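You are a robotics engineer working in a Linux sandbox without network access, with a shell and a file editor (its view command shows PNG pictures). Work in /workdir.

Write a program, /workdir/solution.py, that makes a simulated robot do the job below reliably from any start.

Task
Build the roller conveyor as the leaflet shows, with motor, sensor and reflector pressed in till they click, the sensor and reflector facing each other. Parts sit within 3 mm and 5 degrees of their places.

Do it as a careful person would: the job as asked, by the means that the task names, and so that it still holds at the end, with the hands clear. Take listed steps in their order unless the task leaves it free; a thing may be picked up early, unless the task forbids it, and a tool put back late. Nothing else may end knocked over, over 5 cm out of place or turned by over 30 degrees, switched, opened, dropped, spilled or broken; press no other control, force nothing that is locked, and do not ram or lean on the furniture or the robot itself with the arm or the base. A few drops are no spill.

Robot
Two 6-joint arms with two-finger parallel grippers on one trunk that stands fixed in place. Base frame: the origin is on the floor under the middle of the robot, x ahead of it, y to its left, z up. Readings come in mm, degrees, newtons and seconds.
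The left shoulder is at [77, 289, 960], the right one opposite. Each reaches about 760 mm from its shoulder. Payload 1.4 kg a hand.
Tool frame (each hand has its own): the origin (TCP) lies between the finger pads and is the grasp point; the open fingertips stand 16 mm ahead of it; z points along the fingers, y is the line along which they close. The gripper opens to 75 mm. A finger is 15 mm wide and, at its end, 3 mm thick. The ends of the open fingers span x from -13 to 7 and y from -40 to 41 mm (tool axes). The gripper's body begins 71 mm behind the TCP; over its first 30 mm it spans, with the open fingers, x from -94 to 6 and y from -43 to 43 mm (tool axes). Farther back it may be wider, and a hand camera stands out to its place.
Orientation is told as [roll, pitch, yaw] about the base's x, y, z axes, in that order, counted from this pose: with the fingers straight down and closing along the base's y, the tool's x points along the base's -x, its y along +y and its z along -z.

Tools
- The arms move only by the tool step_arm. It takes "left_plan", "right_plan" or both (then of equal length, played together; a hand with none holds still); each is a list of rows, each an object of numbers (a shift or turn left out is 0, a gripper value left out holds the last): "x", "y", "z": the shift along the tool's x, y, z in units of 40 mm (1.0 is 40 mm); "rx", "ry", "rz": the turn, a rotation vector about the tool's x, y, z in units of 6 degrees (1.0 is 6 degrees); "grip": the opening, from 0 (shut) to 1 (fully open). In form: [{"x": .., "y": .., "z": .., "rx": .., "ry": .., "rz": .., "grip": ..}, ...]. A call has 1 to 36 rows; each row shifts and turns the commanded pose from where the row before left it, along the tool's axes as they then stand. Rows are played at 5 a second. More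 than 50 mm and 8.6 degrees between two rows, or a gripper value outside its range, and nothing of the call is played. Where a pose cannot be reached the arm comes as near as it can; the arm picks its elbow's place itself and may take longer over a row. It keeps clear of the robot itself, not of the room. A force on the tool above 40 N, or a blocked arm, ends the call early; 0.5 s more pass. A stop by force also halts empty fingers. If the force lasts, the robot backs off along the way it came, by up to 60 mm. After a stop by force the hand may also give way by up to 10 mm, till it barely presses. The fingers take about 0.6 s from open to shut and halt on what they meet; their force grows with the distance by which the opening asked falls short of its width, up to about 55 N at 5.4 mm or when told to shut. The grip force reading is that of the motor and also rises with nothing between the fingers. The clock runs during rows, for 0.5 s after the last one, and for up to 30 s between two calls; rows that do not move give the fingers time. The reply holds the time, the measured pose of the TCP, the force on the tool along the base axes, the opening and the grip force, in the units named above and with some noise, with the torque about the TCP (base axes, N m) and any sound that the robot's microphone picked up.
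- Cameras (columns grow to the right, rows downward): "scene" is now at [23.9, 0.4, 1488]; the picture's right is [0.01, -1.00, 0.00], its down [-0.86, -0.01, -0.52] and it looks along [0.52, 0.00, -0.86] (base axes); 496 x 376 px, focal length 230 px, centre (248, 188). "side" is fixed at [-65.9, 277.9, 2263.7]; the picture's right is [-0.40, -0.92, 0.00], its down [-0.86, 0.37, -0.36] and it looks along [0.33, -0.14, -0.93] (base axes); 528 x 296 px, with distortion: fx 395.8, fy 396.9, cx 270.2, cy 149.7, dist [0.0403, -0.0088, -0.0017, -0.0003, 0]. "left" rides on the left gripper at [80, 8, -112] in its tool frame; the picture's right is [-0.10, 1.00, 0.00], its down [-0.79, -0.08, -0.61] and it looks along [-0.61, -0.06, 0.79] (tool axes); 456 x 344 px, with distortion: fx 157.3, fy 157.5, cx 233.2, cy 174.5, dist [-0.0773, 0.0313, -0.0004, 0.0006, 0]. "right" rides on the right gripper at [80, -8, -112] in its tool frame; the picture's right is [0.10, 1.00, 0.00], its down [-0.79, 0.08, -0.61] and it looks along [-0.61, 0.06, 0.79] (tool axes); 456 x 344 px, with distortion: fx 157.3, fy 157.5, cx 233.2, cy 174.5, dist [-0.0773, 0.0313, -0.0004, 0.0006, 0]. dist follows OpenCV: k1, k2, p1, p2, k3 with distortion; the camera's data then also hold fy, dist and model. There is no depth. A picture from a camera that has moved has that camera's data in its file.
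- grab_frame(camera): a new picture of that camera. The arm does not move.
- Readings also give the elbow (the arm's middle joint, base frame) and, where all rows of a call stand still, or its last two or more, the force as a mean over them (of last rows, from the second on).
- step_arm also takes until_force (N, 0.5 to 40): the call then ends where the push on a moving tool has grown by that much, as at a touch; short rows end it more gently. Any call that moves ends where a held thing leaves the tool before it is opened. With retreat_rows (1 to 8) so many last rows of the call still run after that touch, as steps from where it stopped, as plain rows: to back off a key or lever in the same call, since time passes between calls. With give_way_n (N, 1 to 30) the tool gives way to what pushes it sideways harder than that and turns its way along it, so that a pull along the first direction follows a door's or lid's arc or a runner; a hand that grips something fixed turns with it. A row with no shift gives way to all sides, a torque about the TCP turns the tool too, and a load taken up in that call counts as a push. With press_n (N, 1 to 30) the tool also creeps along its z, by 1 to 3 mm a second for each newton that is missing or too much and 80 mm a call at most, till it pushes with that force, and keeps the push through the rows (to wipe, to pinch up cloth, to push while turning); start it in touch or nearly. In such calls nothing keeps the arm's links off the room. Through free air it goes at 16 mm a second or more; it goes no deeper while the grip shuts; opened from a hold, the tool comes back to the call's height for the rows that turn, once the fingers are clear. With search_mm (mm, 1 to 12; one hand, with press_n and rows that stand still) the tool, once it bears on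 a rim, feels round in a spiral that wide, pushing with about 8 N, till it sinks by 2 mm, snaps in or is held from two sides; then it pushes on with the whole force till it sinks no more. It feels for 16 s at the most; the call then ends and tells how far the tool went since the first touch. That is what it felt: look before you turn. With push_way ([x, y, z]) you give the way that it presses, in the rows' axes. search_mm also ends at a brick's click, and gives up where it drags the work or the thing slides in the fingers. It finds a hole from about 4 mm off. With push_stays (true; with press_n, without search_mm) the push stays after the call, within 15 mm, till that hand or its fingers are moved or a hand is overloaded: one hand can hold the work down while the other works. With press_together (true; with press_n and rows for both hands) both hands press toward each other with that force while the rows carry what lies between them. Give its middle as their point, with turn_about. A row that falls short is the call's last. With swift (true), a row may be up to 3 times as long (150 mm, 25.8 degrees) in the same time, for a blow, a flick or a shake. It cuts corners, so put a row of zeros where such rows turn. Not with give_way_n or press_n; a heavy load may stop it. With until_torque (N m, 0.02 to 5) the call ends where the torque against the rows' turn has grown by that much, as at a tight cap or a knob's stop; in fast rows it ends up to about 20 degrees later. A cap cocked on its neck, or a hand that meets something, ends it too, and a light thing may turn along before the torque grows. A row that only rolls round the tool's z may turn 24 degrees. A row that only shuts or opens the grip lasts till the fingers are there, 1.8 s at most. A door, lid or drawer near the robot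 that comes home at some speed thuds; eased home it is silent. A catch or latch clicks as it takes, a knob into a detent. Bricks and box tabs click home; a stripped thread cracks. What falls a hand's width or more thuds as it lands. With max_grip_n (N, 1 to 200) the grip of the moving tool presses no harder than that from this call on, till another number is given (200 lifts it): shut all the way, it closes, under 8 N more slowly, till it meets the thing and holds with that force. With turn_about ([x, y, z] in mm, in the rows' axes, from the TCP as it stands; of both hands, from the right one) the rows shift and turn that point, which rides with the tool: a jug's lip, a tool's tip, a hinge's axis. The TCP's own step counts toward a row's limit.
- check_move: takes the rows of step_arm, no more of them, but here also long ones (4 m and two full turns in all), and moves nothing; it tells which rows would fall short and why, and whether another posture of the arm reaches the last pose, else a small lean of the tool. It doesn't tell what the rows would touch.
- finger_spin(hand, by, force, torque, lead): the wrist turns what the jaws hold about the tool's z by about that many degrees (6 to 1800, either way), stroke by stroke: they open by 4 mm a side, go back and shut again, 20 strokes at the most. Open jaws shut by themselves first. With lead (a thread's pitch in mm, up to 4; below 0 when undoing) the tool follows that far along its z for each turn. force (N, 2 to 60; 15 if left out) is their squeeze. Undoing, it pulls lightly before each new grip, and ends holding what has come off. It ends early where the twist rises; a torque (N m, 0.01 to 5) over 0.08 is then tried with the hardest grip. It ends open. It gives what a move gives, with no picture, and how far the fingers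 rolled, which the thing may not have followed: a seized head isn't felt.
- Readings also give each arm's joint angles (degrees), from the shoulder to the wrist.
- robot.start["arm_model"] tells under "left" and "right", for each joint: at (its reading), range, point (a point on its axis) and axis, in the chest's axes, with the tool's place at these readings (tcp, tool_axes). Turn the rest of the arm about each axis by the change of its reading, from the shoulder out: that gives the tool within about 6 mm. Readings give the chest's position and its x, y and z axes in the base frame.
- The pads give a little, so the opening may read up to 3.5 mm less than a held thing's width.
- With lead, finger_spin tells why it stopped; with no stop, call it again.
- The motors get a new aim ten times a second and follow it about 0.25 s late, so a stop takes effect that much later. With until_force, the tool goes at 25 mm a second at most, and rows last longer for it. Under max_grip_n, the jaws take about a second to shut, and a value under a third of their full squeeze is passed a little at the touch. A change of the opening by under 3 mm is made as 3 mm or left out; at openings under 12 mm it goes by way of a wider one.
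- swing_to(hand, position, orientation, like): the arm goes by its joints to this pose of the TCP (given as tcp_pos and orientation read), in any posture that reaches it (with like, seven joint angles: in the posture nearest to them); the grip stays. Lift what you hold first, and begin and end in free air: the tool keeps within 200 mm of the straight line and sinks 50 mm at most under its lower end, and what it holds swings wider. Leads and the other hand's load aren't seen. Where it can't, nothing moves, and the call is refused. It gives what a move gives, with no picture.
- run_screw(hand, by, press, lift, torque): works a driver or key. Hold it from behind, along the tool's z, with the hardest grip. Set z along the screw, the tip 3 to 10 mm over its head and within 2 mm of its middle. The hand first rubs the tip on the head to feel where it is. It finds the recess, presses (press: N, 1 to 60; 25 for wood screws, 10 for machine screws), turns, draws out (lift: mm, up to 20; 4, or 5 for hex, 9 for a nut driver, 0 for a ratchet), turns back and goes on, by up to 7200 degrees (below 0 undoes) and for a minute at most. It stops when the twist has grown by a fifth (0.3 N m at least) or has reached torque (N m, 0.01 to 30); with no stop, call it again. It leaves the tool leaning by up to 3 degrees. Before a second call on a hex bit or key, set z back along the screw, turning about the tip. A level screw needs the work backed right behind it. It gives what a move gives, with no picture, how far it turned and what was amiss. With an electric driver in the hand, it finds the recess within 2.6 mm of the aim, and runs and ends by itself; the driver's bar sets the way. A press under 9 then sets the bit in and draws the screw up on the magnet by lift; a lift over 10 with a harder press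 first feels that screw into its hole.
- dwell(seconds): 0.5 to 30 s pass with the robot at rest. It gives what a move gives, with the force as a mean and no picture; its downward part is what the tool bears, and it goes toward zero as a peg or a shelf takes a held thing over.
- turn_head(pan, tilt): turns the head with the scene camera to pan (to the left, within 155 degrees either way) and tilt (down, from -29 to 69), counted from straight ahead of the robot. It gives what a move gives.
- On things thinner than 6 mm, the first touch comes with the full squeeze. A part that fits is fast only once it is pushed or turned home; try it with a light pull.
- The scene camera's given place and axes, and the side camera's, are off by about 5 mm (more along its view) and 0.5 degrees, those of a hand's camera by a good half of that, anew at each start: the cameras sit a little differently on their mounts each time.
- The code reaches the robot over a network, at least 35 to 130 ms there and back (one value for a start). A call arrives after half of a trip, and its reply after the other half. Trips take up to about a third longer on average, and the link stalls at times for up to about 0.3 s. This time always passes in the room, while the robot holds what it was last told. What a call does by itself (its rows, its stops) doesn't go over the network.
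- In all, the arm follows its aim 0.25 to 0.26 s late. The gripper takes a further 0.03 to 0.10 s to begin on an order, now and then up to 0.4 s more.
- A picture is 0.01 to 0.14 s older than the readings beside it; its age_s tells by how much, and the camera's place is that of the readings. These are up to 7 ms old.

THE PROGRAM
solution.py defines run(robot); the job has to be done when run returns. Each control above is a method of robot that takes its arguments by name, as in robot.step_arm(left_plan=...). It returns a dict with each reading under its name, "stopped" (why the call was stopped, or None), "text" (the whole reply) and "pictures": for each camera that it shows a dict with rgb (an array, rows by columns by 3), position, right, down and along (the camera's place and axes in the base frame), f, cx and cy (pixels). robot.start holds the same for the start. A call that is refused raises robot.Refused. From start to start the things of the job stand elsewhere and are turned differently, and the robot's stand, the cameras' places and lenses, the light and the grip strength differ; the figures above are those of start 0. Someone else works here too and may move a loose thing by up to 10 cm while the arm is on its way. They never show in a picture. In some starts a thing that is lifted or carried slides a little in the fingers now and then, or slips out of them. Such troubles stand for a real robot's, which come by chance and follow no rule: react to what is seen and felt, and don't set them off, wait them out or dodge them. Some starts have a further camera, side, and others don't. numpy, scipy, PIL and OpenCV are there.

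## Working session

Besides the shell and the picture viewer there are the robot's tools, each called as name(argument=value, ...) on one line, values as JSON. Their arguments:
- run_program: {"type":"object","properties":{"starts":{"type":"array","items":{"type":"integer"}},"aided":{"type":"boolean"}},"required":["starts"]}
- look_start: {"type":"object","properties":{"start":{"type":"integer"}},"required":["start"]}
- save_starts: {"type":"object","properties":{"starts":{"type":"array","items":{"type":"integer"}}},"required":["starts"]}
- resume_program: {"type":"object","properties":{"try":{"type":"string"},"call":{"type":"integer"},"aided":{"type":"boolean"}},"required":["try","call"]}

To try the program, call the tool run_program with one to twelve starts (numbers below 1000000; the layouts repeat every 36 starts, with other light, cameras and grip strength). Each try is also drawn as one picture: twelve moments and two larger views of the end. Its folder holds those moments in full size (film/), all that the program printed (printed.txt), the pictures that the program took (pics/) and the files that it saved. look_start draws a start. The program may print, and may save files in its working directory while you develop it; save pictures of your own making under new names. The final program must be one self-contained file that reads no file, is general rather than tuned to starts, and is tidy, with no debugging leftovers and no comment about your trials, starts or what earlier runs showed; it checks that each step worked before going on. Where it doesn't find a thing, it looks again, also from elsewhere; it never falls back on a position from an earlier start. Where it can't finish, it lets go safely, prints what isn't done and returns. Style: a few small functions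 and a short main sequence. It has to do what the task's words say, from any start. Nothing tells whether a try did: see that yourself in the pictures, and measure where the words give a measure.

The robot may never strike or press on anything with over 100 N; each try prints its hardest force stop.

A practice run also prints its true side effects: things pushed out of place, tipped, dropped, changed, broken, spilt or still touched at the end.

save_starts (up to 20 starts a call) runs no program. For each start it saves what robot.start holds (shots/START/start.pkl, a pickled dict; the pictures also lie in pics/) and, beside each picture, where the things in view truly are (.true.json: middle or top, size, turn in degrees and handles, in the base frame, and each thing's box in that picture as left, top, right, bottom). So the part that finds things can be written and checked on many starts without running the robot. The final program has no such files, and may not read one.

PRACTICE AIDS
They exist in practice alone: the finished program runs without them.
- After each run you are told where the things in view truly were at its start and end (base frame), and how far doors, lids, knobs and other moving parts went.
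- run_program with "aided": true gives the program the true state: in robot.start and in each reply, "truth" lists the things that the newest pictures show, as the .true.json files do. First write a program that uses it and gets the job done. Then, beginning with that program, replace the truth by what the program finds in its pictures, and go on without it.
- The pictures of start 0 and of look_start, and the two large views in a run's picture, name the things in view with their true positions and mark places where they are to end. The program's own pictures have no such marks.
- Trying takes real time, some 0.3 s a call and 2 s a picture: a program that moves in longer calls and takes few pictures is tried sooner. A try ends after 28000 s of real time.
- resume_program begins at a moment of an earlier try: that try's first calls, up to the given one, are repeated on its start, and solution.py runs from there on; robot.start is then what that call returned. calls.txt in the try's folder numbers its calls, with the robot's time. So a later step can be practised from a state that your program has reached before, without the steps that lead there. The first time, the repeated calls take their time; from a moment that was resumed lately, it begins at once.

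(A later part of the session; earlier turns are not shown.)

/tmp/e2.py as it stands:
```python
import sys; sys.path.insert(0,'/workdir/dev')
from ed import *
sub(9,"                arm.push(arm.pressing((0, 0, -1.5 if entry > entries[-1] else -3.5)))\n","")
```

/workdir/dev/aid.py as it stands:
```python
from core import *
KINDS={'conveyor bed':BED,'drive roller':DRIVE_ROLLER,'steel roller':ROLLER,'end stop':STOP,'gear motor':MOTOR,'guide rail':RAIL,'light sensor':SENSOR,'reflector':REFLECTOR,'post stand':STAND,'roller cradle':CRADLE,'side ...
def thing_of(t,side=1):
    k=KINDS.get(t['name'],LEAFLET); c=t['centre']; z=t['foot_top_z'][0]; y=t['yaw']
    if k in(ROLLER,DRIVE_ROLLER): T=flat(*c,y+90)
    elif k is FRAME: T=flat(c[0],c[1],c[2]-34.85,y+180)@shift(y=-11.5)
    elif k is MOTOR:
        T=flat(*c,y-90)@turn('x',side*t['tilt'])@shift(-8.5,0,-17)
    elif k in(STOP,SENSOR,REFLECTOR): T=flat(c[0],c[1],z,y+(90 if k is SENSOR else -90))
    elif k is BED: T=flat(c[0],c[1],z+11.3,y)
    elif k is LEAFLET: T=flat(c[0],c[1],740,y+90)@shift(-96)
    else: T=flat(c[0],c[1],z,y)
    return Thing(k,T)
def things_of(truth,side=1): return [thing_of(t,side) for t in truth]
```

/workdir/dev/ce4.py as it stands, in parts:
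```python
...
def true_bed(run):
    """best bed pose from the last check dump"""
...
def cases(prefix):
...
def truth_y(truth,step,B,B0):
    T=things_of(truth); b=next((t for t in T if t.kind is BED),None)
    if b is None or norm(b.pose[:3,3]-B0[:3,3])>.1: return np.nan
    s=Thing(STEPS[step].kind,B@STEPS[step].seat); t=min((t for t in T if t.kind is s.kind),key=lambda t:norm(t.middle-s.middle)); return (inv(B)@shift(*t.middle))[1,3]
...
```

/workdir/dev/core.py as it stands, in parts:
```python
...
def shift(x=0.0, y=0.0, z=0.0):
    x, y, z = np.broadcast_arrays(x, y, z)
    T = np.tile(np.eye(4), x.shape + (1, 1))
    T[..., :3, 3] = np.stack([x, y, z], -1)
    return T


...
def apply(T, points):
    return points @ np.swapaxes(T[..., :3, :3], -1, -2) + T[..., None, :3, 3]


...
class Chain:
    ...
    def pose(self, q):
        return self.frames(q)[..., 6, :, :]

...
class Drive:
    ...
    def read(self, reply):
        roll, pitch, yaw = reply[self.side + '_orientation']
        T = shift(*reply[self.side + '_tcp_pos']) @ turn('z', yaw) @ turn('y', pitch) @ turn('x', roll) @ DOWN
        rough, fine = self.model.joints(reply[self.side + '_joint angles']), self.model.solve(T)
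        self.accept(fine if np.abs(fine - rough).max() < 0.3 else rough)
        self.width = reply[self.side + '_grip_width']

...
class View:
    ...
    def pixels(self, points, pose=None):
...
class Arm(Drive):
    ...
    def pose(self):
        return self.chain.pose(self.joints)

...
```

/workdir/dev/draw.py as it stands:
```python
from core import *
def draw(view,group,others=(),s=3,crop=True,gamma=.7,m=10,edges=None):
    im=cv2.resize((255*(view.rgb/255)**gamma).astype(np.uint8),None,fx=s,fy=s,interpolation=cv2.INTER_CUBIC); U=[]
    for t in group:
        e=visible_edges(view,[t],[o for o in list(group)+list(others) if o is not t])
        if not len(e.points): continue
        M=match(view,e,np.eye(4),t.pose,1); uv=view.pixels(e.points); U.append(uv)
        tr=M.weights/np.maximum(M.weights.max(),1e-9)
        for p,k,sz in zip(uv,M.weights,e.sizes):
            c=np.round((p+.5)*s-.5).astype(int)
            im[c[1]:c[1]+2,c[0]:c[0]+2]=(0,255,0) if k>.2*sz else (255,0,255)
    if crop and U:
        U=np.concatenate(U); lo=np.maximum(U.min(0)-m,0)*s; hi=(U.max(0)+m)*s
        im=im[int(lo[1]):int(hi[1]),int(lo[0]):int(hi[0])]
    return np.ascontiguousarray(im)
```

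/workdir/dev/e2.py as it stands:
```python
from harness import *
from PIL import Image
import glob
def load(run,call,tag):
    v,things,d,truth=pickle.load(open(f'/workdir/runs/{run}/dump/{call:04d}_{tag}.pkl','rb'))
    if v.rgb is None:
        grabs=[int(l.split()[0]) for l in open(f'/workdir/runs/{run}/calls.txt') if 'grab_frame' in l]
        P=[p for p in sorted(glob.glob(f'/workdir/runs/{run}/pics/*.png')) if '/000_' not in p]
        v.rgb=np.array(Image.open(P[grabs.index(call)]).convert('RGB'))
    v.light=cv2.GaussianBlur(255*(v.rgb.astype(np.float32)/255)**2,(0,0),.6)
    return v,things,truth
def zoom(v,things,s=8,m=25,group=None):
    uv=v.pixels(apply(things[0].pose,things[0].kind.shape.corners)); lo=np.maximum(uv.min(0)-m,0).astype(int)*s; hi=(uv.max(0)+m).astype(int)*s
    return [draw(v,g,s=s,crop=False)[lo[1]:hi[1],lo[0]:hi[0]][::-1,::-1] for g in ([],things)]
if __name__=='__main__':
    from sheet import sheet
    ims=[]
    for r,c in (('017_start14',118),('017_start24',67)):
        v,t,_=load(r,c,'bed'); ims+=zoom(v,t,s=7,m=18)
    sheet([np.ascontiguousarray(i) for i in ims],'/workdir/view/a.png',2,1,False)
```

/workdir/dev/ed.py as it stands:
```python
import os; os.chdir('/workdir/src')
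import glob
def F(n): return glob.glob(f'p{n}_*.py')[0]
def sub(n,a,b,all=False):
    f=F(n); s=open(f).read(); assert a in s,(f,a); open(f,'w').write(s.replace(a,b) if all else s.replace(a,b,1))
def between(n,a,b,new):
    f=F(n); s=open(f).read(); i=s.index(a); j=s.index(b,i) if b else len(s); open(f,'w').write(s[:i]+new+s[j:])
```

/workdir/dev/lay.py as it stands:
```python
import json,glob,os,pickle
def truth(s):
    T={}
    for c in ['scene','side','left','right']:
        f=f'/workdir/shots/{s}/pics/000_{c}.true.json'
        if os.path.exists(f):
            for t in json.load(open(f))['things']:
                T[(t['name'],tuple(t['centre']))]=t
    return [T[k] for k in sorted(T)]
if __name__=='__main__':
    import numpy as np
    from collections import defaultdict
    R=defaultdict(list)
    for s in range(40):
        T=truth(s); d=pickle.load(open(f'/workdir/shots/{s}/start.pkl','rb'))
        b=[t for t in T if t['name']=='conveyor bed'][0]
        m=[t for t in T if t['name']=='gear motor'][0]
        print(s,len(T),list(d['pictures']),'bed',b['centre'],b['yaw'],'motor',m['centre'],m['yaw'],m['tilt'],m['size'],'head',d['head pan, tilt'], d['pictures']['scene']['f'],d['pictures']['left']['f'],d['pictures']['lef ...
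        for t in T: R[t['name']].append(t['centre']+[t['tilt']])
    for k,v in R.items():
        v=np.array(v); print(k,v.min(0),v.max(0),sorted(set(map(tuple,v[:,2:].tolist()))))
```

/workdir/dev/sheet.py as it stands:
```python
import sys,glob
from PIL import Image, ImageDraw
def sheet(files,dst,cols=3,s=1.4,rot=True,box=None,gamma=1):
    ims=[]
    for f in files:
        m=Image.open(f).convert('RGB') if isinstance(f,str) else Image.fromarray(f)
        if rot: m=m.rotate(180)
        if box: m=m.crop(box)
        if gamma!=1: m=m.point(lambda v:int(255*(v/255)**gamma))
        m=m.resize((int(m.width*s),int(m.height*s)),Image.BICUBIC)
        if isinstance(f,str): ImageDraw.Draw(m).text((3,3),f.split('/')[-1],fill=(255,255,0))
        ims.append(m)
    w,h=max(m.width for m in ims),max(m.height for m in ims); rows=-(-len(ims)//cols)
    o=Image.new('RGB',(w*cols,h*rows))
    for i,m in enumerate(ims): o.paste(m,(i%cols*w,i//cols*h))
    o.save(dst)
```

```bash
cd /workdir; cat dev/harness.py | head -120; cat dev/ce4.py
```

```text
import os; os.environ['OMP_NUM_THREADS']=os.environ['OPENBLAS_NUM_THREADS']='1'
START=int(os.getcwd().split('start')[-1].split('_')[0]) if 'start' in os.getcwd() else -1
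import pickle,time,core,traceback,copyreg
from aid import *
from draw import draw
from PIL import Image
KN={k.name:k for k in vars(core).values() if isinstance(k,Kind)}
def kind_named(n): return KN[n]
copyreg.pickle(Kind,lambda k:(kind_named,(k.name,)))
class Rec:
    def __init__(s,r,n=0): s.r=r; s.start=r.start; s.Refused=r.Refused; s.n=n; s.t=0; s.truth=[]; s.pic=None
    def __reduce__(s): return (str,('robot',))
    def __getattr__(s,k):
        def f(**a):
            r=getattr(s.r,k)(**a); s.n+=1; s.t=r.get('time_s',s.t)
            if k=='grab_frame': s.truth=r.get('truth') or []
            x=r['text']
            odd=[l for l in x.splitlines() if l.strip() and not l.startswith(('left_','right_','chest','head pan','time','left joints','right joints','stops so far'))]
            if odd and k!='grab_frame': core.note('EVENT',k,odd)
            return r
        return f
def fmt(a):
    if isinstance(a,np.ndarray):
        if a.shape==(6,): a=np.r_[a[:3],np.degrees(a[3:])]
        return '['+' '.join(f'{v:.1f}' for v in a.ravel())+']'
    if isinstance(a,(float,np.floating)): return f'{a:.2f}'
    if isinstance(a,list): return '['+' '.join(map(fmt,a))+']'
    return str(a)
def setup(robot,n=0):
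    R=Rec(robot,n); f=open('notes.txt','w'); os.makedirs('ov',exist_ok=True); os.makedirs('dump',exist_ok=True)
    def note(*a,truth=None,view=None,dump=None,seek=None):
        if seek:
            V=[copy.copy(v) for v in seek[0]]
            for v in V: v.light=v.tones=None
            pickle.dump((V,*seek[1:],truth,R.truth),open(f'dump/{R.n:04d}_seek.pkl','wb'))
            a=a+(next((str((t['centre'],t['yaw'],t.get('tilt'))) for t in sorted(R.truth,key=lambda t:norm(np.array(t['centre'])-(truth.middle if truth else seek[2]))) if KINDS.get(t['name']) is seek[1]),'-'),truth.pose[2,:3] if truth else '')
        s=' '.join(map(fmt,a))
        if truth is not None:
            C=[t for t in things_of(R.truth) if t.kind is truth.kind]
            if C: s+=' off '+fmt(min((truth.middle-t.middle for t in C),key=norm))
        if view is not None and a[0] in('bed','both','check'):
            T=things_of(R.truth); part=view[1][0]; bed=next(t for t in view[1] if t.kind is BED)
            tb=[t for t in T if t.kind is BED]; tp=[t for t in T if t.kind is part.kind]
            if tb and tp:
                tp=min(tp,key=lambda t:norm(t.middle-part.middle)); t=apply(inv(tb[0].pose),tp.middle[None])[0]
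                s+=' true '+fmt(t)+' err '+fmt(apply(inv(bed.pose),part.middle[None])[0]-t)
        if view is not None:
            try: Image.fromarray(draw(view[0],view[1],s=2,crop=False)[::-1,::-1]).save(f'ov/{R.n:04d}_{a[0]}.jpg',quality=88)
            except Exception as e: s+=f' (draw {e})'
            v=copy.copy(view[0]); v.light=v.tones=None
            pickle.dump((v,view[1],dump,R.truth),open(f'dump/{R.n:04d}_{a[0]}.pkl','wb'))
        print(R.n,f'{R.t:.0f}s',s,file=f,flush=True)
    g=open('trace.txt','w')
    def trace(a,part,r):
        z=lambda v:' '.join(f'{x:.2f}' for x in v)
        print(R.n,a.side[0],len(part)-1,'q',z(a.q),'lag',z(a.aim-a.q),'bias',z(a.bias),'F',r[a.side+'_force'],'w',a.width,file=g,flush=True)
        if r['stopped'] or 'out of reach' in r['text']: print(part.round(1),file=g,flush=True)
    core.note=note; core.trace=trace; core.print=lambda *a:None; return R
def measure(cell,R):
    cell.overview(); T=things_of(R.truth); beds=[t for t in T if t.kind is BED]; out=[]
    if not beds: return
    for st in STEPS:
        seat=Thing(st.kind,beds[0].pose@st.seat); C=[(t,r) for t,r in zip(T,R.truth) if t.kind is st.kind]
        if not C: out.append(st.kind.name[-6:]+' ?'); continue
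        t,r=min(C,key=lambda c:norm(c[0].middle-seat.middle)); d=(t.middle-seat.middle)@beds[0].pose[:3,:3]
        m=180 if st.kind.half_turn else 360; y=(yaw_of(t.pose)-yaw_of(seat.pose)+m/2)%m-m/2
        out.append(f'{st.kind.name[-6:]} {d[0]:.1f},{d[1]:.1f},{d[2]:.1f} y{y:.0f} t{r.get("tilt")}')
    core.note('END',' | '.join(out))
def force_drops(R,steps,spread=50):
    rng=np.random.default_rng(START); insert=core.Fitting.insert; left=list(steps)
    def dropping(f):
        i=next(i for i,s in enumerate(STEPS) if s is f.step)
        if i not in left: return insert(f)
        left.remove(i); arm=f.arm
        for _ in range(50):
            P=shift(*rng.uniform(-spread,spread,2),rng.uniform(55,110))@f.seat@turn('z',rng.uniform(-30,30))
            if effort(arm,(P@inv(arm.hold))[None],75,f.cell.things,10)[0]<15 and clearance(moved(P,f.part.kind.balls),f.cell.things)>15: break
        arm.travel(P@inv(arm.hold),f.cell.things); arm.grip(75); core.note('DROP',f.part.kind.name,(inv(f.seat)@P)[:3,3]); raise Trouble('forced drop')
    core.Fitting.insert=dropping
def job(robot,resume=None,upto=13,troubles=4,skip=(),drops=()):
    if resume:
        cell,first,n=pickle.load(open(resume,'rb')); R=setup(robot,n); cell.robot=R
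        for a in cell.arms: a.robot=R
    else: R=setup(robot); cell=Cell(R); first=-1
    if drops: force_drops(R,drops)
    rec=core.recover; count=[0]
    def recover(c):
        count[0]+=1
        if count[0]>troubles: raise SystemError('too many troubles')
        rec(c)
    core.recover=recover
    try:
        for i in range(first,upto):
            if i<0: get_to_know(cell); continue
            if i in skip: continue
            pickle.dump((cell,i,R.n),open(f'step{i}.pkl','wb')); core.note('STEP',i,STEPS[i].kind.name)
            count[0]=0; install(cell,STEPS[i])
        print('built',round(time.process_time()))
    except (Trouble,SystemError) as t: print('not finished:',i,t); return
    measure(cell,R)
from e2 import *
import sys,re,core
from scipy.optimize import least_squares
core.note=lambda *a,**k:None
def true_bed(run):
    """best bed pose from the last check dump"""
    f=sorted(glob.glob(f'/workdir/runs/{run}/dump/*_check.pkl')+glob.glob(f'/workdir/runs/{run}/dump/*_both.pkl')); T={}
    for g in f[-8:]:
        for t in pickle.load(open(g,'rb'))[3]: T[t['name'],tuple(np.round(np.array(t['centre'])/30))]=t
    T=things_of(T.values()); bed=next(t for t in T if t.kind is BED); rows=[(np.zeros(3),bed.pose[:3,3],np.array([1,1]))]
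    for st in STEPS:
        s=Thing(st.kind,st.seat); c=min((t for t in T if t.kind is st.kind),key=lambda t:norm(t.middle-apply(bed.pose,s.middle[None])[0]),default=None)
        if c and norm(c.middle-apply(bed.pose,s.middle[None])[0])<6: rows.append((s.middle,c.middle,np.array([.3,0] if st.kind in(*ROLLERS,STOP) else [.7,.7] if st.kind in CLICKING else [.35,.35])))
    def res(p):
        B=flat(p[0],p[1],0,p[2]); return np.r_[np.concatenate([(apply(inv(B),b[None])[0]-a)[:2]*w for a,b,w in rows]),p[2]-yaw_of(bed.pose)]
    p=least_squares(res,[*bed.pose[:2,3],yaw_of(bed.pose)]).x
    return flat(p[0],p[1],bed.pose[2,3],p[2]),bed.pose
def cases(prefix):
    for f in sorted(glob.glob(f'/workdir/runs/{prefix}_start*/notes.txt')):
        run=f.split('/')[-2]; L=open(f).read().splitlines()
        if not any(' END ' in l for l in L): continue
        B,B0=true_bed(run); step=-1
        for l in L:
            w=l.split()
            if w[2]=='STEP': step=int(w[3])
            if step in (3,4,5,6,7,10):
                if w[2]=='centre': c=float(re.findall(r'\[(.*?)\]',l)[1].split()[0]); cc=int(w[0])
                if w[2]=='both': both=int(w[0])
                if w[2]=='check': yield run,step,c,float(re.search(r'\[(.*?)\]',l)[1].split()[0]),both,int(w[0]),B,B0
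def truth_y(truth,step,B,B0):
    T=things_of(truth); b=next((t for t in T if t.kind is BED),None)
    if b is None or norm(b.pose[:3,3]-B0[:3,3])>.1: return np.nan
    s=Thing(STEPS[step].kind,B@STEPS[step].seat); t=min((t for t in T if t.kind is s.kind),key=lambda t:norm(t.middle-s.middle)); return (inv(B)@shift(*t.middle))[1,3]
if __name__=='__main__':
  R=[]
  for run,step,c,k,both,check,B,B0 in cases(sys.argv[1]):
    v,th,truth=load(run,check,'check'); t=truth_y(truth,step,B,B0); t0=truth_y(load(run,both,'both')[2],step,B,B0)
    part,asm=th[0],[x for x in th[1:] if x is not th[0]]; bed=next(x for x in asm if x.kind is BED); home=bed.pose@STEPS[step].seat
    part.pose=home
    for _ in range(2): part.pose=fit([v],[part],part.pose,(6,1,.5,.1,.3,.5),COARSE[3:],asm).motion@part.pose
    R.append((c,k,(inv(home)@part.pose)[0,3],t0,t,norm(v.pose[:3,3]-part.middle)))
  R=np.array(R); R=R[np.isfinite(R).all(1)]; np.set_printoptions(precision=2,suppress=True)
  print(len(R),'true rms',R[:,4].std(),'max',np.sort(abs(R[:,4]))[-6:],'moved at release',(R[:,4]-R[:,3]).std(),'dist',np.percentile(R[:,5],[10,50,90]))
  for i,n in enumerate(['centre','check','refit']): print(n,'err',(R[:,i]-R[:,4]).std().round(2),(R[:,i]-R[:,3]).std().round(2),'slope',np.polyfit(R[:,4],R[:,i],1))
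```

```bash
cd /workdir/dev; cat > ce6.py <<'EOF'
from ce4 import *
R=[]
for pre in sys.argv[1:]:
  for run,step,c,k,both,check,B,B0 in cases(pre):
    t=truth_y(load(run,check,'check')[2],step,B,B0)
    fs=sorted(glob.glob(f'/workdir/runs/{run}/dump/*_check.pkl')); seq=[]
    for f in fs:
        n=int(f.split('/')[-1][:4])
        if n>=check:
            y=truth_y(pickle.load(open(f,'rb'))[3],step,B,B0); seq.append(y)
    seq=np.array(seq); seq=seq[np.abs(seq)<8]
    if len(seq)>1 and np.isfinite(t): R.append((step,t,seq[-1]))
R=np.array(R); d=R[:,2]-R[:,1]
print(len(R),'drift rms',d.std().round(2),np.sort(abs(d))[-10:].round(1),'final',np.sort(abs(R[:,2]))[-12:].round(1))
for s in (3,4,5,6,7,10): m=R[:,0]==s; print(s,m.sum(),R[m,1].std().round(2),d[m].std().round(2))
EOF
python ce6.py 033; python ce6.py 030 029; grep -h END /workdir/runs/02[3-9]*/notes.txt /workdir/runs/03*/notes.txt | grep -oE '(roller|d stop) [-0-9.]+,[-0-9.]+' | awk -F, '{v=$2<0?-$2:$2; print int(v*2)/2}' | sort -n | uniq -c | tr '\n' ';'
```

```text
60 drift rms 0.73 [1.  1.  1.  1.  1.1 2.  2.  2.  2.  3.1] final [1.8 1.9 1.9 1.9 2.  2.  2.  2.1 2.3 2.3 2.3 2.8]
3 10 1.56 1.04
4 10 1.34 0.74
5 10 1.63 0.66
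6 10 1.56 0.66
7 10 1.52 0.61
10 10 1.27 0.0
     73 0;     51 0.5;     57 1;     50 1.5;     29 2;      3 2.5;      1 3;      1 3.5;      3 6.5;      2 14;      1 51.5;      1 98;      1 173;      1 237.5;      1 272;      1 396;Traceback (most recent call last):
  File "/workdir/dev/ce6.py", line 4, in <module>
    for run,step,c,k,both,check,B,B0 in cases(pre):
                                        ~~~~~^^^^^
  File "/workdir/dev/ce4.py", line 29, in cases
    if w[2]=='check': yield run,step,c,float(re.search(r'\[(.*?)\]',l)[1].split()[0]),both,int(w[0]),B,B0
                                     ^
UnboundLocalError: cannot access local variable 'c' where it is not associated with a value
```

```bash
cd /workdir; sed -n 96,127p src/p3_shapes.py; grep -H END runs/029*/notes.txt runs/03*/notes.txt | grep -E '(roller|d stop) [-0-9.]+,-?(2\.[4-9]|3\.)' | cut -c1-420
```

```text
    def hides(self, eye, points, grow=-0.08):
        """Which points the solids hide from the eye, all in the shape's frame."""
        hidden = np.zeros(len(points), bool)
        for solid in self.solids:
            N, d = solid.planes[:, :3], solid.planes[:, 3:] + grow
            here, there = N @ points.T - d, (N @ eye)[:, None] - d
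            t = here / (here - there + 1e-12)
            enter = np.where(here > 0, np.where(there > 0, 2, t), 0).max(0)
            hidden |= enter < np.where((here <= 0) & (there > 0), t, 1).min(0)
        return hidden


def bed_shape():
    solids = [box('slate', 140, 105, (-7.5, 0))]
    solids += [rod('steel', x, y, 2.5, 0, 12.6) for x in (-80, 80) for y in (-61, 61)]
    solids += socket('red', 40, 88, (10.5, 10.5), 3, (0, 12.2)) + socket('blue', 40, -88, (10.5, 10.5), 3, (0, 12.2))
    return Shape(solids + socket('steel', -80, 0, (17.6, 23.7), 2.4, (0, 4.6)))


def frame_shape():
    cuts = [(-106, 2.4)] + [(x, 3.4) for x in SLOTS] + [(106, 2.4)]
    ends = [-120] + [x + s * w for x, w in cuts for s in (-1, 1)] + [120]
    teeth = [Solid('steel', [(42.7, a), (55.1, a), (58.3, a + 2), (58.3, b - 2), (55.1, b), (42.7, b)], -3, 3, axis=1)
             for a, b in zip(ends[::2], ends[1::2])]
    pins = [rod('steel', x, 0, 2.5, 58.3, 69.7) for x in (-60, 60)]
    return Shape([box('steel', 120, 3, (0, 42.7)), box('steel', 120, (3, 26), (0, 5))] + teeth + pins,
                 hole(-80, 15, 5, 3.6) + hole(80, 15, 5, 3.6))


def roller_shape(colour):
    return Shape([rod(colour, 0, 0, 11, -40.5, 40.5, axis=0, count=16)]
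                 + [rod('steel', 0, 0, 2.5, *span, axis=0) for span in ((-52, -40.5), (40.5, 52))], step=4)
runs/029_start1/notes.txt:1170 2210s END motor -0.9,-0.7,-0.3 y-180 t0 |  frame -0.0,0.1,-0.1 y1 t0 |  frame 0.0,-0.1,-0.1 y-0 t0 | roller -0.6,-1.2,-0.3 y0 t15 | roller -0.2,-1.6,-0.3 y0 t15 | roller -0.9,-1.1,-0.3 y0 t15 | roller -0.4,-1.5,-0.3 y0 t15 | roller 0.6,1.2,-0.3 y-0 t75 | e rail -0.5,0.4,-0.4 y1 t0 | e rail -0.5,-0.5,-0.4 y1 t0 | d stop 0.6,2.9,-0.6 y0 t0 | sensor 0.5,0.8,-0.3 y-0 t0 | lector -0.9,0.3,-0
runs/029_start14/notes.txt:851 1379s END motor -0.3,-1.3,-0.3 y-179 t0 |  frame 0.0,-0.5,-0.1 y1 t0 |  frame 1.0,-0.5,-0.1 y0 t0 | roller -0.1,0.2,-0.3 y0 t15 | roller 0.1,-2.4,-0.3 y1 t15 | roller 0.1,-2.0,-0.3 y0 t45 | roller 0.0,0.4,-0.3 y0 t15 | roller 0.0,0.8,-0.3 y0 t45 | e rail -0.6,0.0,-0.4 y1 t0 | e rail 0.6,-1.0,-0.4 y1 t0 | d stop 0.1,-0.3,-0.6 y0 t0 | sensor 0.1,0.3,-0.3 y0 t0 | lector -1.0,-0.6,-0.3 y1 t
runs/029_start21/notes.txt:785 1399s END motor 0.1,-0.1,-0.3 y-180 t0 |  frame -0.9,0.7,-0.1 y-0 t0 |  frame 0.9,-0.7,-0.1 y0 t0 | roller -0.6,-0.6,-0.3 y0 t15 | roller -0.0,-1.4,-0.3 y0 t15 | roller 0.4,2.0,-0.3 y0 t45 | roller 0.2,2.4,-0.3 y1 t15 | roller -0.2,1.8,-0.3 y1 t15 | e rail -0.2,-0.1,-0.4 y0 t0 | e rail 0.1,-0.9,-0.4 y0 t0 | d stop 0.1,0.8,-0.6 y1 t0 | sensor 0.1,0.7,-0.3 y0 t0 | lector -0.5,0.1,-0.3 y-0
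runs/032_start37/notes.txt:699 1425s END motor -0.9,-0.7,-0.3 y-180 t0 |  frame -0.1,1.0,-0.1 y0 t0 |  frame 0.0,-0.1,-0.1 y-0 t0 | roller 0.1,0.9,-0.3 y0 t15 | roller -0.7,2.4,-0.3 y0 t15 | roller 5.1,6.8,-34.3 y-68 t135 | roller -34.9,6.8,-34.3 y-68 t135 | roller -74.9,6.8,-34.3 y-68 t135 | e rail 101.6,-309.4,-69.4 y-85 t0 | e rail 101.6,-217.4,-69.4 y-85 t0 | d stop -413.1,396.1,-37.6 y63 t0 | sensor -179.7,363.2
runs/033_start88/notes.txt:906 1582s END motor -0.4,0.7,-0.3 y-180 t0 |  frame 1.0,0.6,-0.1 y0 t0 |  frame 0.0,-0.5,-0.1 y0 t0 | roller 0.8,3.2,-0.3 y0 t15 | roller -0.1,2.6,-0.3 y0 t15 | roller -0.1,2.0,-0.3 y-1 t15 | roller -0.1,2.4,-0.3 y0 t15 | roller 0.1,-0.2,-0.3 y0 t15 | e rail 0.4,0.0,-0.4 y0 t0 | e rail -0.4,-1.0,-0.4 y0 t0 | d stop 0.0,0.7,-0.6 y0 t0 | sensor -0.9,0.3,-0.3 y-1 t0 | lector -0.1,0.4,-0.3 y-1 
```

```bash
cd /workdir; cd dev; cat e2.py | head -30; cat pic.py; for s in 88 77 80; do grep -A40 'STEP 8' ../runs/033_start$s/notes.txt | grep -m1 ' bed ' | cut -c1-60; done
```

```text
from harness import *
from PIL import Image
import glob
def load(run,call,tag):
    v,things,d,truth=pickle.load(open(f'/workdir/runs/{run}/dump/{call:04d}_{tag}.pkl','rb'))
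    if v.rgb is None:
        grabs=[int(l.split()[0]) for l in open(f'/workdir/runs/{run}/calls.txt') if 'grab_frame' in l]
        P=[p for p in sorted(glob.glob(f'/workdir/runs/{run}/pics/*.png')) if '/000_' not in p]
        v.rgb=np.array(Image.open(P[grabs.index(call)]).convert('RGB'))
    v.light=cv2.GaussianBlur(255*(v.rgb.astype(np.float32)/255)**2,(0,0),.6)
    return v,things,truth
def zoom(v,things,s=8,m=25,group=None):
    uv=v.pixels(apply(things[0].pose,things[0].kind.shape.corners)); lo=np.maximum(uv.min(0)-m,0).astype(int)*s; hi=(uv.max(0)+m).astype(int)*s
    return [draw(v,g,s=s,crop=False)[lo[1]:hi[1],lo[0]:hi[0]][::-1,::-1] for g in ([],things)]
if __name__=='__main__':
    from sheet import sheet
    ims=[]
    for r,c in (('017_start14',118),('017_start24',67)):
        v,t,_=load(r,c,'bed'); ims+=zoom(v,t,s=7,m=18)
    sheet([np.ascontiguousarray(i) for i in ims],'/workdir/view/a.png',2,1,False)
import sys,glob,re,numpy as np
from PIL import Image
from sheet import sheet
def pic(run,call):
    d=f'/workdir/runs/{run}'; calls=[int(l.split()[0]) for l in open(d+'/calls.txt') if 'grab_frame' in l]
    fs=sorted((f for f in glob.glob(d+'/pics/*.png') if not f.split('/')[-1].startswith('000')),key=lambda f:int(f.split('/')[-1].split('_')[0]))
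    return fs[calls.index(call)]
if __name__=='__main__':
    ims=[]
    for a in sys.argv[3:]:
        run,c=a.split(':'); f=pic(run.replace('s','_start'),int(c)); im=np.array(Image.open(f).convert('RGB')); ims.append(im if 'scene' in f else np.ascontiguousarray(im[::-1,::-1]))
    sheet(ims,'/workdir/view/a.png',int(sys.argv[1]),float(sys.argv[2]),False)
697 1220s bed [-2.1 -0.7 47.1 1.1 -0.0 0.2] true [2.4 45.1 1
870 1512s bed [0.8 -0.4 49.4 0.3 -0.1 0.2] true [0.2 47.1 11
588 1063s bed [0.1 -0.7 50.0 0.5 0.6 0.6] true [0.6 46.0 113
```

```bash
cd /workdir/dev; cat > tu1.py <<'EOF'
from e2 import *
from sheet import sheet
ims=[]
for r,c in (('033_start88',697),('033_start77',870),('033_start80',588)):
    v,th,truth=load(r,c,'bed'); R=[t for t in th if t.kind in ROLLERS]
    uv=v.pixels(np.concatenate([apply(t.pose,t.kind.shape.corners) for t in R])); lo=np.maximum(uv.min(0)-25,0).astype(int); hi=(uv.max(0)+25).astype(int)
    ims.append(np.ascontiguousarray(cv2.resize(v.rgb[lo[1]:hi[1],lo[0]:hi[0]][::-1,::-1],None,fx=4,fy=4,interpolation=cv2.INTER_CUBIC)))
    print([norm(t.middle-v.pose[:3,3]).round() for t in R])
sheet(ims,'/workdir/view/a.png',3,1,False)
EOF
python tu1.py
```

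```text
[np.float64(248.0), np.float64(225.0), np.float64(206.0), np.float64(195.0), np.float64(191.0)]
[np.float64(254.0), np.float64(232.0), np.float64(214.0), np.float64(203.0), np.float64(199.0)]
[np.float64(252.0), np.float64(229.0), np.float64(211.0), np.float64(200.0), np.float64(196.0)]
```

View /workdir/view/a.png

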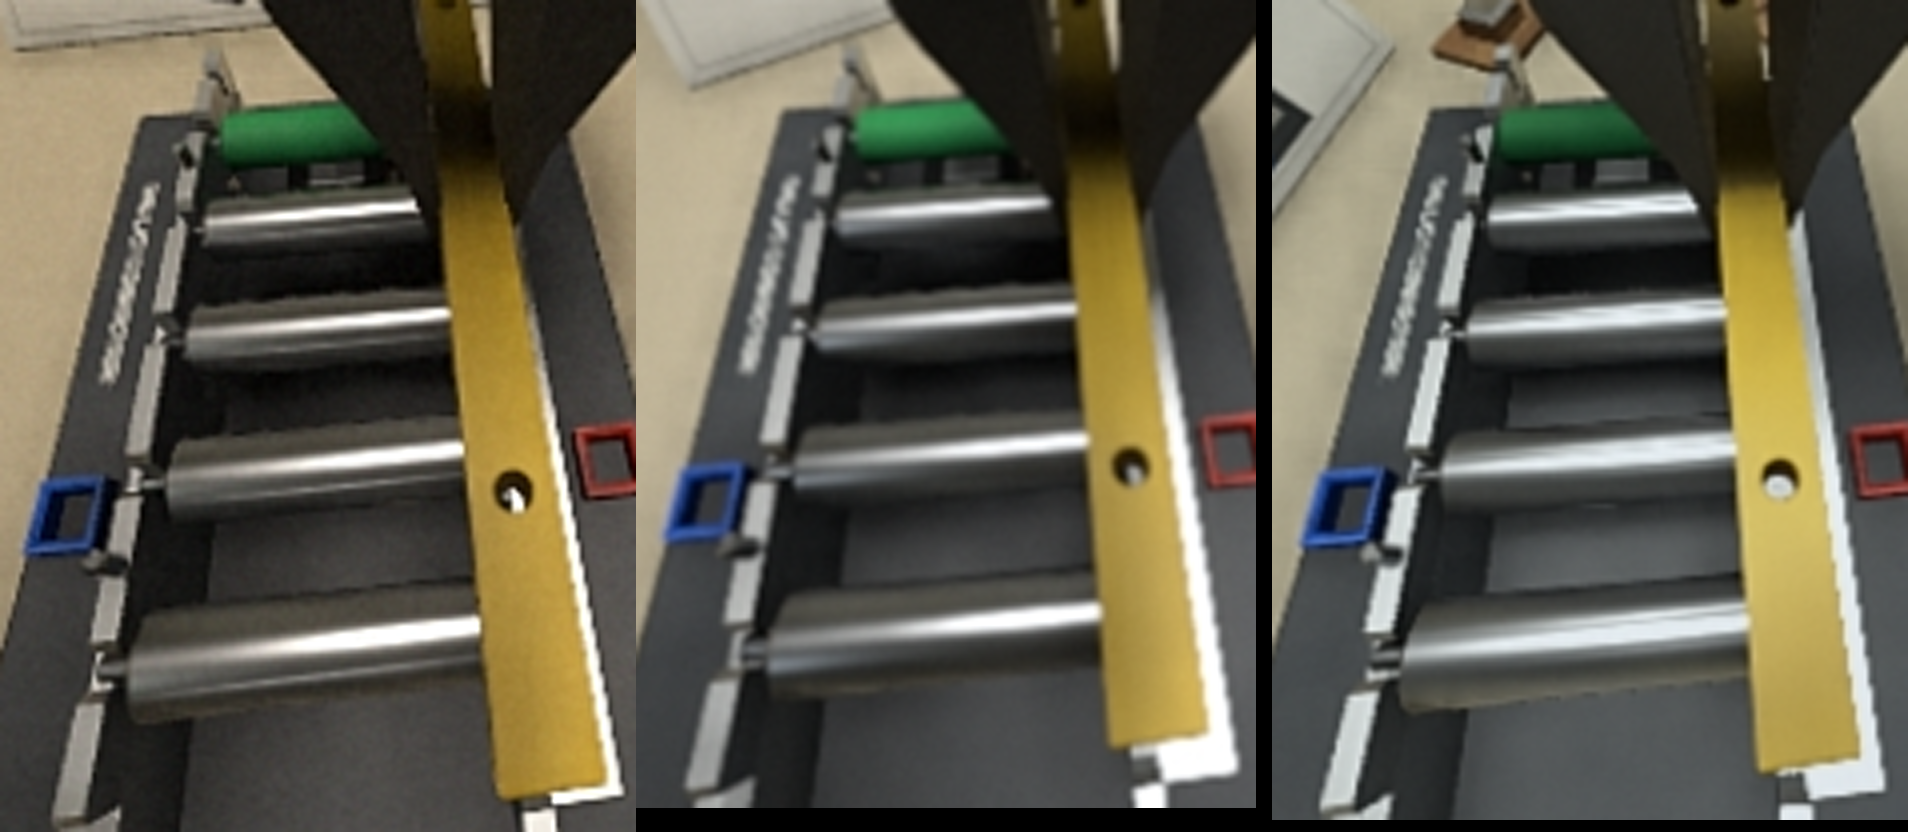

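```bash
cd /workdir/dev; cat > tu2.py <<'EOF'
from ce4 import *
R=[]
for f in sorted(glob.glob('/workdir/runs/033_start*/notes.txt')):
    run=f.split('/')[-2]; L=open(f).read().splitlines()
    if not any(' END ' in l for l in L): continue
    B,B0=true_bed(run); i=next(i for i,l in enumerate(L) if 'STEP 8' in l); c=next(int(l.split()[0]) for l in L[i:] if l.split()[2]=='bed')
    v,th,truth=load(run,c,'bed'); bed=next(t for t in th if t.kind is BED); rol=[t for t in th if t.kind in ROLLERS]
    for mode in (0,1):
        if mode: v.pose=inv(fit([v],[bed],bed.pose,(1,1,1,.5,.5,.5),FINE,[t for t in th if t is not bed]).motion)@v.pose
        for k,p in enumerate(rol):
            home=bed.pose@STEPS[3+k].seat; p.pose=home
            for _ in range(2): p.pose=fit([v],[p],p.pose,(4,.5,.3,.1,.2,.3),FINE,[t for t in th if t is not p]).motion@p.pose
            R.append((mode,truth_y(truth,3+k,B,B0),(inv(home)@p.pose)[0,3])); p.pose=home
R=np.array(R); R=R[np.isfinite(R).all(1)]
for m in (0,1):
    r=R[R[:,0]==m]; e=r[:,2]-r[:,1]; print(m,len(r),e.mean().round(2),e.std().round(2),np.polyfit(r[:,1],r[:,2],1).round(2),np.sort(abs(e))[-5:].round(1))
print(R[R[:,0]==1][:,1:].round(1).reshape(-1,10))
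EOF
python tu2.py
```

```text
0 50 0.23 0.71 [0.74 0.28] [1.1 1.2 1.2 1.6 2.1]
1 50 0.0 0.75 [0.71 0.06] [1.2 1.3 1.7 2.1 2.6]
[[ 0.8  0.9  1.9  2.   2.   2.2  1.4  1.3  2.   1.5]
 [ 1.2  0.3 -0.5 -0.5 -0.2  0.3 -1.7 -1.4 -1.5 -0.8]
 [-1.2 -1.  -2.  -1.6 -2.  -1.4 -1.9 -1.2 -0.9 -0.4]
 [ 0.9  0.3 -0.1  0.1 -0.1  0.1 -1.1 -1.2 -1.2 -0.7]
 [ 1.8  0.5  0.9  0.6  1.1  0.2  0.   0.2  2.3  1.6]
 [-0.7 -1.2  1.1  0.8  0.9  1.1  0.6  1.3  0.4  0.1]
 [ 1.7  1.8  0.9  1.9 -1.9 -1.2 -2.5 -1.3  0.9  1.2]
 [ 2.1  1.4 -1.5 -2.   1.1  0.8  1.6  1.3  1.1  1.1]
 [ 2.8  3.2  2.3  2.4  1.8 -0.3  2.3 -0.3 -0.1  0.1]
 [-1.3 -1.8 -0.2 -0.4 -2.2 -1.1 -0.9 -0.2 -2.7 -1. ]]
```

```bash
cd /workdir/dev; cat > tu3.py <<'EOF'
from ce4 import *
C=[]
for f in sorted(glob.glob('/workdir/runs/033_start*/notes.txt')):
    run=f.split('/')[-2]; L=open(f).read().splitlines()
    if not any(' END ' in l for l in L): continue
    B,B0=true_bed(run); i=next(i for i,l in enumerate(L) if 'STEP 8' in l); c=next(int(l.split()[0]) for l in L[i:] if l.split()[2]=='bed')
    v,th,truth=load(run,c,'bed'); C.append((v,th,[truth_y(truth,3+k,B,B0) for k in range(5)]))
def a(v,p,home,o,bl=COARSE[3:]):
    return (inv(home)@fit([v],[p],home,(9,.5,.3,.1,.2,.3),bl,o).motion@home)[0,3]
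def b(v,p,home,o): return a(v,p,home,o,(3.5,3.5,2.5,2.5,2,2,1.4,1.4))
def c(v,p,home,o):
    F=[]
    for x in (-2.5,0,2.5):
        p.pose=home@shift(x); f=fit([v],[p],p.pose,(9,.5,.3,.1,.2,.3),FINE,o); F.append((f.information[0,0],(inv(home)@f.motion@p.pose)[0,3]))
    return max(F)[1]
def d(v,p,home,o):
    F=[]
    for x in (-2.5,0,2.5):
        p.pose=home@shift(x); f=fit([v],[p],p.pose,(9,.5,.3,.1,.2,.3),FINE,o); F.append((f.quality,(inv(home)@f.motion@p.pose)[0,3]))
    return max(F)[1]
for g in (a,b,c,d):
    R=[]
    for v,th,T in C:
        bed=next(t for t in th if t.kind is BED)
        for k,p in enumerate([t for t in th if t.kind in ROLLERS]):
            p.pose=home=bed.pose@STEPS[3+k].seat; R.append((T[k],g(v,p,home,[t for t in th if t is not p]))); p.pose=home
    r=np.array(R); e=r[:,1]-r[:,0]; print(g.__name__,e.mean().round(2),e.std().round(2),np.polyfit(r[:,0],r[:,1],1).round(2),np.sort(abs(e))[-5:].round(1))
EOF
python tu3.py
```

```text
a 0.26 0.72 [0.71 0.32] [1.2 1.3 1.5 1.5 2.1]
b 0.21 0.99 [0.74 0.25] [1.3 1.5 1.6 2.2 4.6]
c -0.32 1.7 [ 0.34 -0.2 ] [2.9 3.2 3.3 3.8 7.1]
d 0.26 0.79 [0.72 0.31] [1.5 1.5 1.7 1.7 1.9]
```

```bash
cd /workdir/runs; grep -nE 'STEP|TROUBLE|take|seated|detour|room|check|EVENT' 033_start89/notes.txt | sed -n '/STEP 5/,$p' | cut -c1-150 | head -70
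```

```text
596:516 1052s STEP 5 steel roller
601:521 1069s room [4.45] [steel roller]
602:521 1069s take steel roller 4.45 right 46 42.00
659:562 1135s seated -0.04 0.53 -0.79 0.21
662:567 1140s check True 0.65 0 [1.7 0.1 -0.5 0.4 0.7 0.4] true [0.4 1.9 44.7] err [-0.1 -0.8 -0.2]
663:567 1140s STEP 6 steel roller
666:573 1159s room [22.66] [steel roller]
667:573 1159s take steel roller 22.66 right 140 72.00
729:623 1241s seated 8.01 9.74 16.24 25.98
909:746 1390s seated 9.23 10.65 12.70 12.86
910:748 1393s TROUBLE the steel roller does not go in
912:757 1415s detour 7.01 999.00
1010:822 1518s seated 5.72 6.40 9.40 9.93
1100:885 1605s TROUBLE the steel roller does not go in
1102:894 1627s detour inf 999.00
1103:894 1627s TROUBLE no way to put the steel roller down
1105:897 1634s detour inf 999.00
1106:897 1634s TROUBLE no way to put the steel roller down
1108:900 1640s detour inf 999.00
1109:900 1640s TROUBLE no way to put the steel roller down
1111:903 1647s detour inf 999.00
1112:903 1647s TROUBLE no way to put the steel roller down
1114:906 1653s detour inf 999.00
1115:906 1653s TROUBLE no way to put the steel roller down
1117:909 1660s detour inf 999.00
1118:909 1660s TROUBLE no way to put the steel roller down
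1120:912 1666s detour inf 999.00
1121:912 1666s TROUBLE no way to put the steel roller down
```

```bash
cd /workdir/runs; grep -nE 'STEP|TROUBLE|take|seated|detour|room|check|EVENT' 033_start102/notes.txt | cut -c1-230 | head -50; cat ../dev/pl3.py | head -30
```

```text
39:74 181s STEP 0 motor
119:114 281s room [inf] [motor]
120:114 281s take motor inf left 0 None
121:114 281s TROUBLE no way to grasp the motor
127:125 314s room [47.67] [motor]
128:125 314s take motor 47.67 right 142 44.00
132:132 344s EVENT step_arm [right hand out of reach, approached as far as the arm can: row 7 (row 7: the arm would meet the robot's body; short by 6.0 mm and 0.0 degrees)]
133:133 345s TROUBLE the right arm was held up
139:142 368s room [68.86] [motor]
140:142 368s take motor 68.86 left 142 48.00
143:149 397s EVENT step_arm [left hand out of reach, approached as far as the arm can: row 4 (row 4: the arm would meet the robot's body; short by 13.0 mm and 2.0 degrees)]
144:150 398s TROUBLE the left arm was held up
148:163 426s room [71.64] [motor]
149:163 426s take motor 71.64 right 148 48.00
153:167 447s EVENT step_arm [right hand out of reach, approached as far as the arm can: row 7 (row 7: the arm would meet the robot's body; short by 7.0 mm and 0.0 degrees)]
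154:168 448s TROUBLE the right arm was held up
158:176 470s room [73.81] [motor]
159:176 470s take motor 73.81 right 148 48.00
163:180 491s EVENT step_arm [right hand out of reach, approached as far as the arm can: row 7 (row 7: the arm would meet the robot's body; short by 6.0 mm and 0.0 degrees)]
164:181 492s TROUBLE the right arm was held up
169:189 517s room [73.50] [motor]
170:189 517s take motor 73.50 right 142 44.00
174:196 549s EVENT step_arm [right hand out of reach, approached as far as the arm can: row 7 (row 7: the arm would meet the robot's body; short by 5.0 mm and 0.0 degrees)]
175:197 550s TROUBLE the right arm was held up
179:205 572s room [inf] [motor]
180:205 572s take motor inf left 0 None
181:205 572s TROUBLE no way to grasp the motor
187:216 606s room [56.35] [motor]
188:216 606s take motor 56.35 right 142 44.00
192:223 637s EVENT step_arm [right hand out of reach, approached as far as the arm can: row 7 (row 7: the arm would meet the robot's body; short by 6.0 mm and 0.0 degrees)]
193:224 638s TROUBLE the right arm was held up
199:233 661s room [75.65] [motor]
200:233 661s take motor 75.65 right 148 48.00
204:237 683s EVENT step_arm [right hand out of reach, approached as far as the arm can: row 7 (row 7: the arm would meet the robot's body; short by 7.0 mm and 0.0 degrees)]
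205:238 684s TROUBLE the right arm was held up
from pl1 import *
import core
for s in range(36):
    cell=Fake(s); bed=cell.bed; out=[]
    for step in STEPS:
        ways=shift(*np.r_[[(0, 0)], circle(0, 0, 28, 12)].T)
        tools = ways[:, None, None] @ seats_of(cell, step)[:, None] @ step.kind.grips
        cost = np.min([np.minimum(strain(arm.chain, arm.chain.solve(tools)) + step.kind.costs, 40)+ norm(tools[..., :3, 3] - arm.chain.base, axis=-1) / 20 - 25 for arm in cell.arms], (0, 2, 3))
        out.append((cost[0],cost.min()))
    if max(out)[0]>3: print(s,' '.join(f'{c:.0f}/{d:.0f}' for c,d in out), best_take(cell.arms, bed, (0, 0), cell.besides(bed))[::2])
```

```bash
cd /workdir/dev; cat pl1.py | head -24; sed -n 119,133p ../runs/033_start102/notes.txt | cut -c1-150; python pic.py 2 1.6 033s102:125 033s102:114; grep -E '^(12[6-9]|13[0-3]) ' ../runs/033_start102/trace.txt | cut -c1-120
```

```text
import sys,pickle,time
from aid import *
from lay import truth
class Fake(Cell):
    def __init__(s,n):
        d=pickle.load(open(f'../shots/{n}/start.pkl','rb')); s.arms=[Arm(type('R',(),{'start':d})(),h) for h in('left','right')]
        th=things_of(truth(n),1-2*(n%2)); s.things=th; bed=s.bed
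        v=View(d['pictures']['scene']); balance(v,table_colour([v])); s.rim=table_rim(v)
        if not any(t.kind is LEAFLET for t in th): th.append(Thing(LEAFLET,shift(max(bed.pose[0,3]+180,600),bed.pose[1,3],740)))
        x=min(s.rim[:,0].min(),262); s.rim=np.repeat(np.array([(x,-450,0),(900,-450,0),(900,650,0),(x,650,0)],float),20,0)
        th.append(Thing(MOUNT,shift(0,0,820)))
if __name__=='__main__':
  for s in map(int,sys.argv[1:]):
    cell=Fake(s); out=[]; t0=time.time(); bed=cell.bed
    for step in STEPS:
        kind=step.kind; txt=''
        C=[t for t in cell.things if t.kind is kind and not t.fitted]
        if not C: out.append('-'); continue
        seated=plan_for(cell,C[0],step).seated
        part=min(C,key=lambda p:best_take(cell.arms,p,np.minimum(seated,REGRASP+3),cell.besides(p)).cost) if len(C)>1 else C[0]
        for i in range(4):
            plan=plan_for(cell,part,step); k=plan.take()
            if k.tool is None: txt+='INF'; break
            dg=gap(k.tool,part.pose@kind.grips[k.grasp])[1]
114 281s room [inf] [motor]
114 281s take motor inf left 0 None
114 281s TROUBLE no way to grasp the motor
121 303s follow 1.17 0.25 off [-5.5 -6.2 -1.4]
125 314s refresh motor 1.00 0.83 3.19 off [-5.5 -5.6 -2.0]
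125 314s twins [0.85 0.59 0.45 0.60] [0.96 0.69 0.30 0.00] [5.47 3.83 2.14 1.93]
125 314s refresh cradle 0.84 1.20 4.12 off [-7.9 -7.2 -0.3]
125 314s refresh steel roller 1.00 0.71 3.18 off [-8.5 -5.7 0.3]
125 314s room [47.67] [motor]
125 314s take motor 47.67 right 142 44.00
131 342s refresh motor 0.81 0.99 3.85 off [-8.7 -6.2 -0.3]
131 342s twins [0.98 0.82 0.58 0.81] [0.91 0.66 0.28 0.08] [7.36 5.31 3.00 2.82]
131 342s refresh steel roller 1.00 1.04 2.05 off [-6.4 -6.4 -0.7]
132 344s EVENT step_arm [right hand out of reach, approached as far as the arm can: row 7 (row 7: the arm would meet the robot's body; short by 6.0 mm
133 345s TROUBLE the right arm was held up
126 l 36 q 47.33 18.85 -7.60 -13.75 0.18 6.50 lag 0.73 -1.27 0.82 0.76 0.02 -1.44 bias 0.00 0.00 0.00 0.00 0.00 0.00 F [
127 l 7 q 62.33 14.44 -3.70 -13.05 0.37 -0.70 lag 0.59 -1.09 0.64 0.59 0.11 -0.41 bias 0.00 0.00 0.00 0.00 0.00 0.00 F [
129 r 36 q 38.26 7.75 27.69 -26.98 23.98 -87.40 lag 0.44 1.14 0.41 -0.85 0.96 -0.22 bias 0.00 0.00 0.00 0.00 0.00 0.00 F
130 r 2 q 38.34 7.94 27.74 -27.51 23.98 -87.40 lag 0.36 1.02 0.54 -0.59 0.97 -0.21 bias 0.00 0.00 0.00 0.00 0.00 0.00 F 
132 r 17 q 38.70 12.72 34.18 -38.42 23.98 -87.33 lag 0.58 13.47 6.88 -19.92 0.98 0.57 bias -0.05 0.00 -0.07 0.01 0.15 0.
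```

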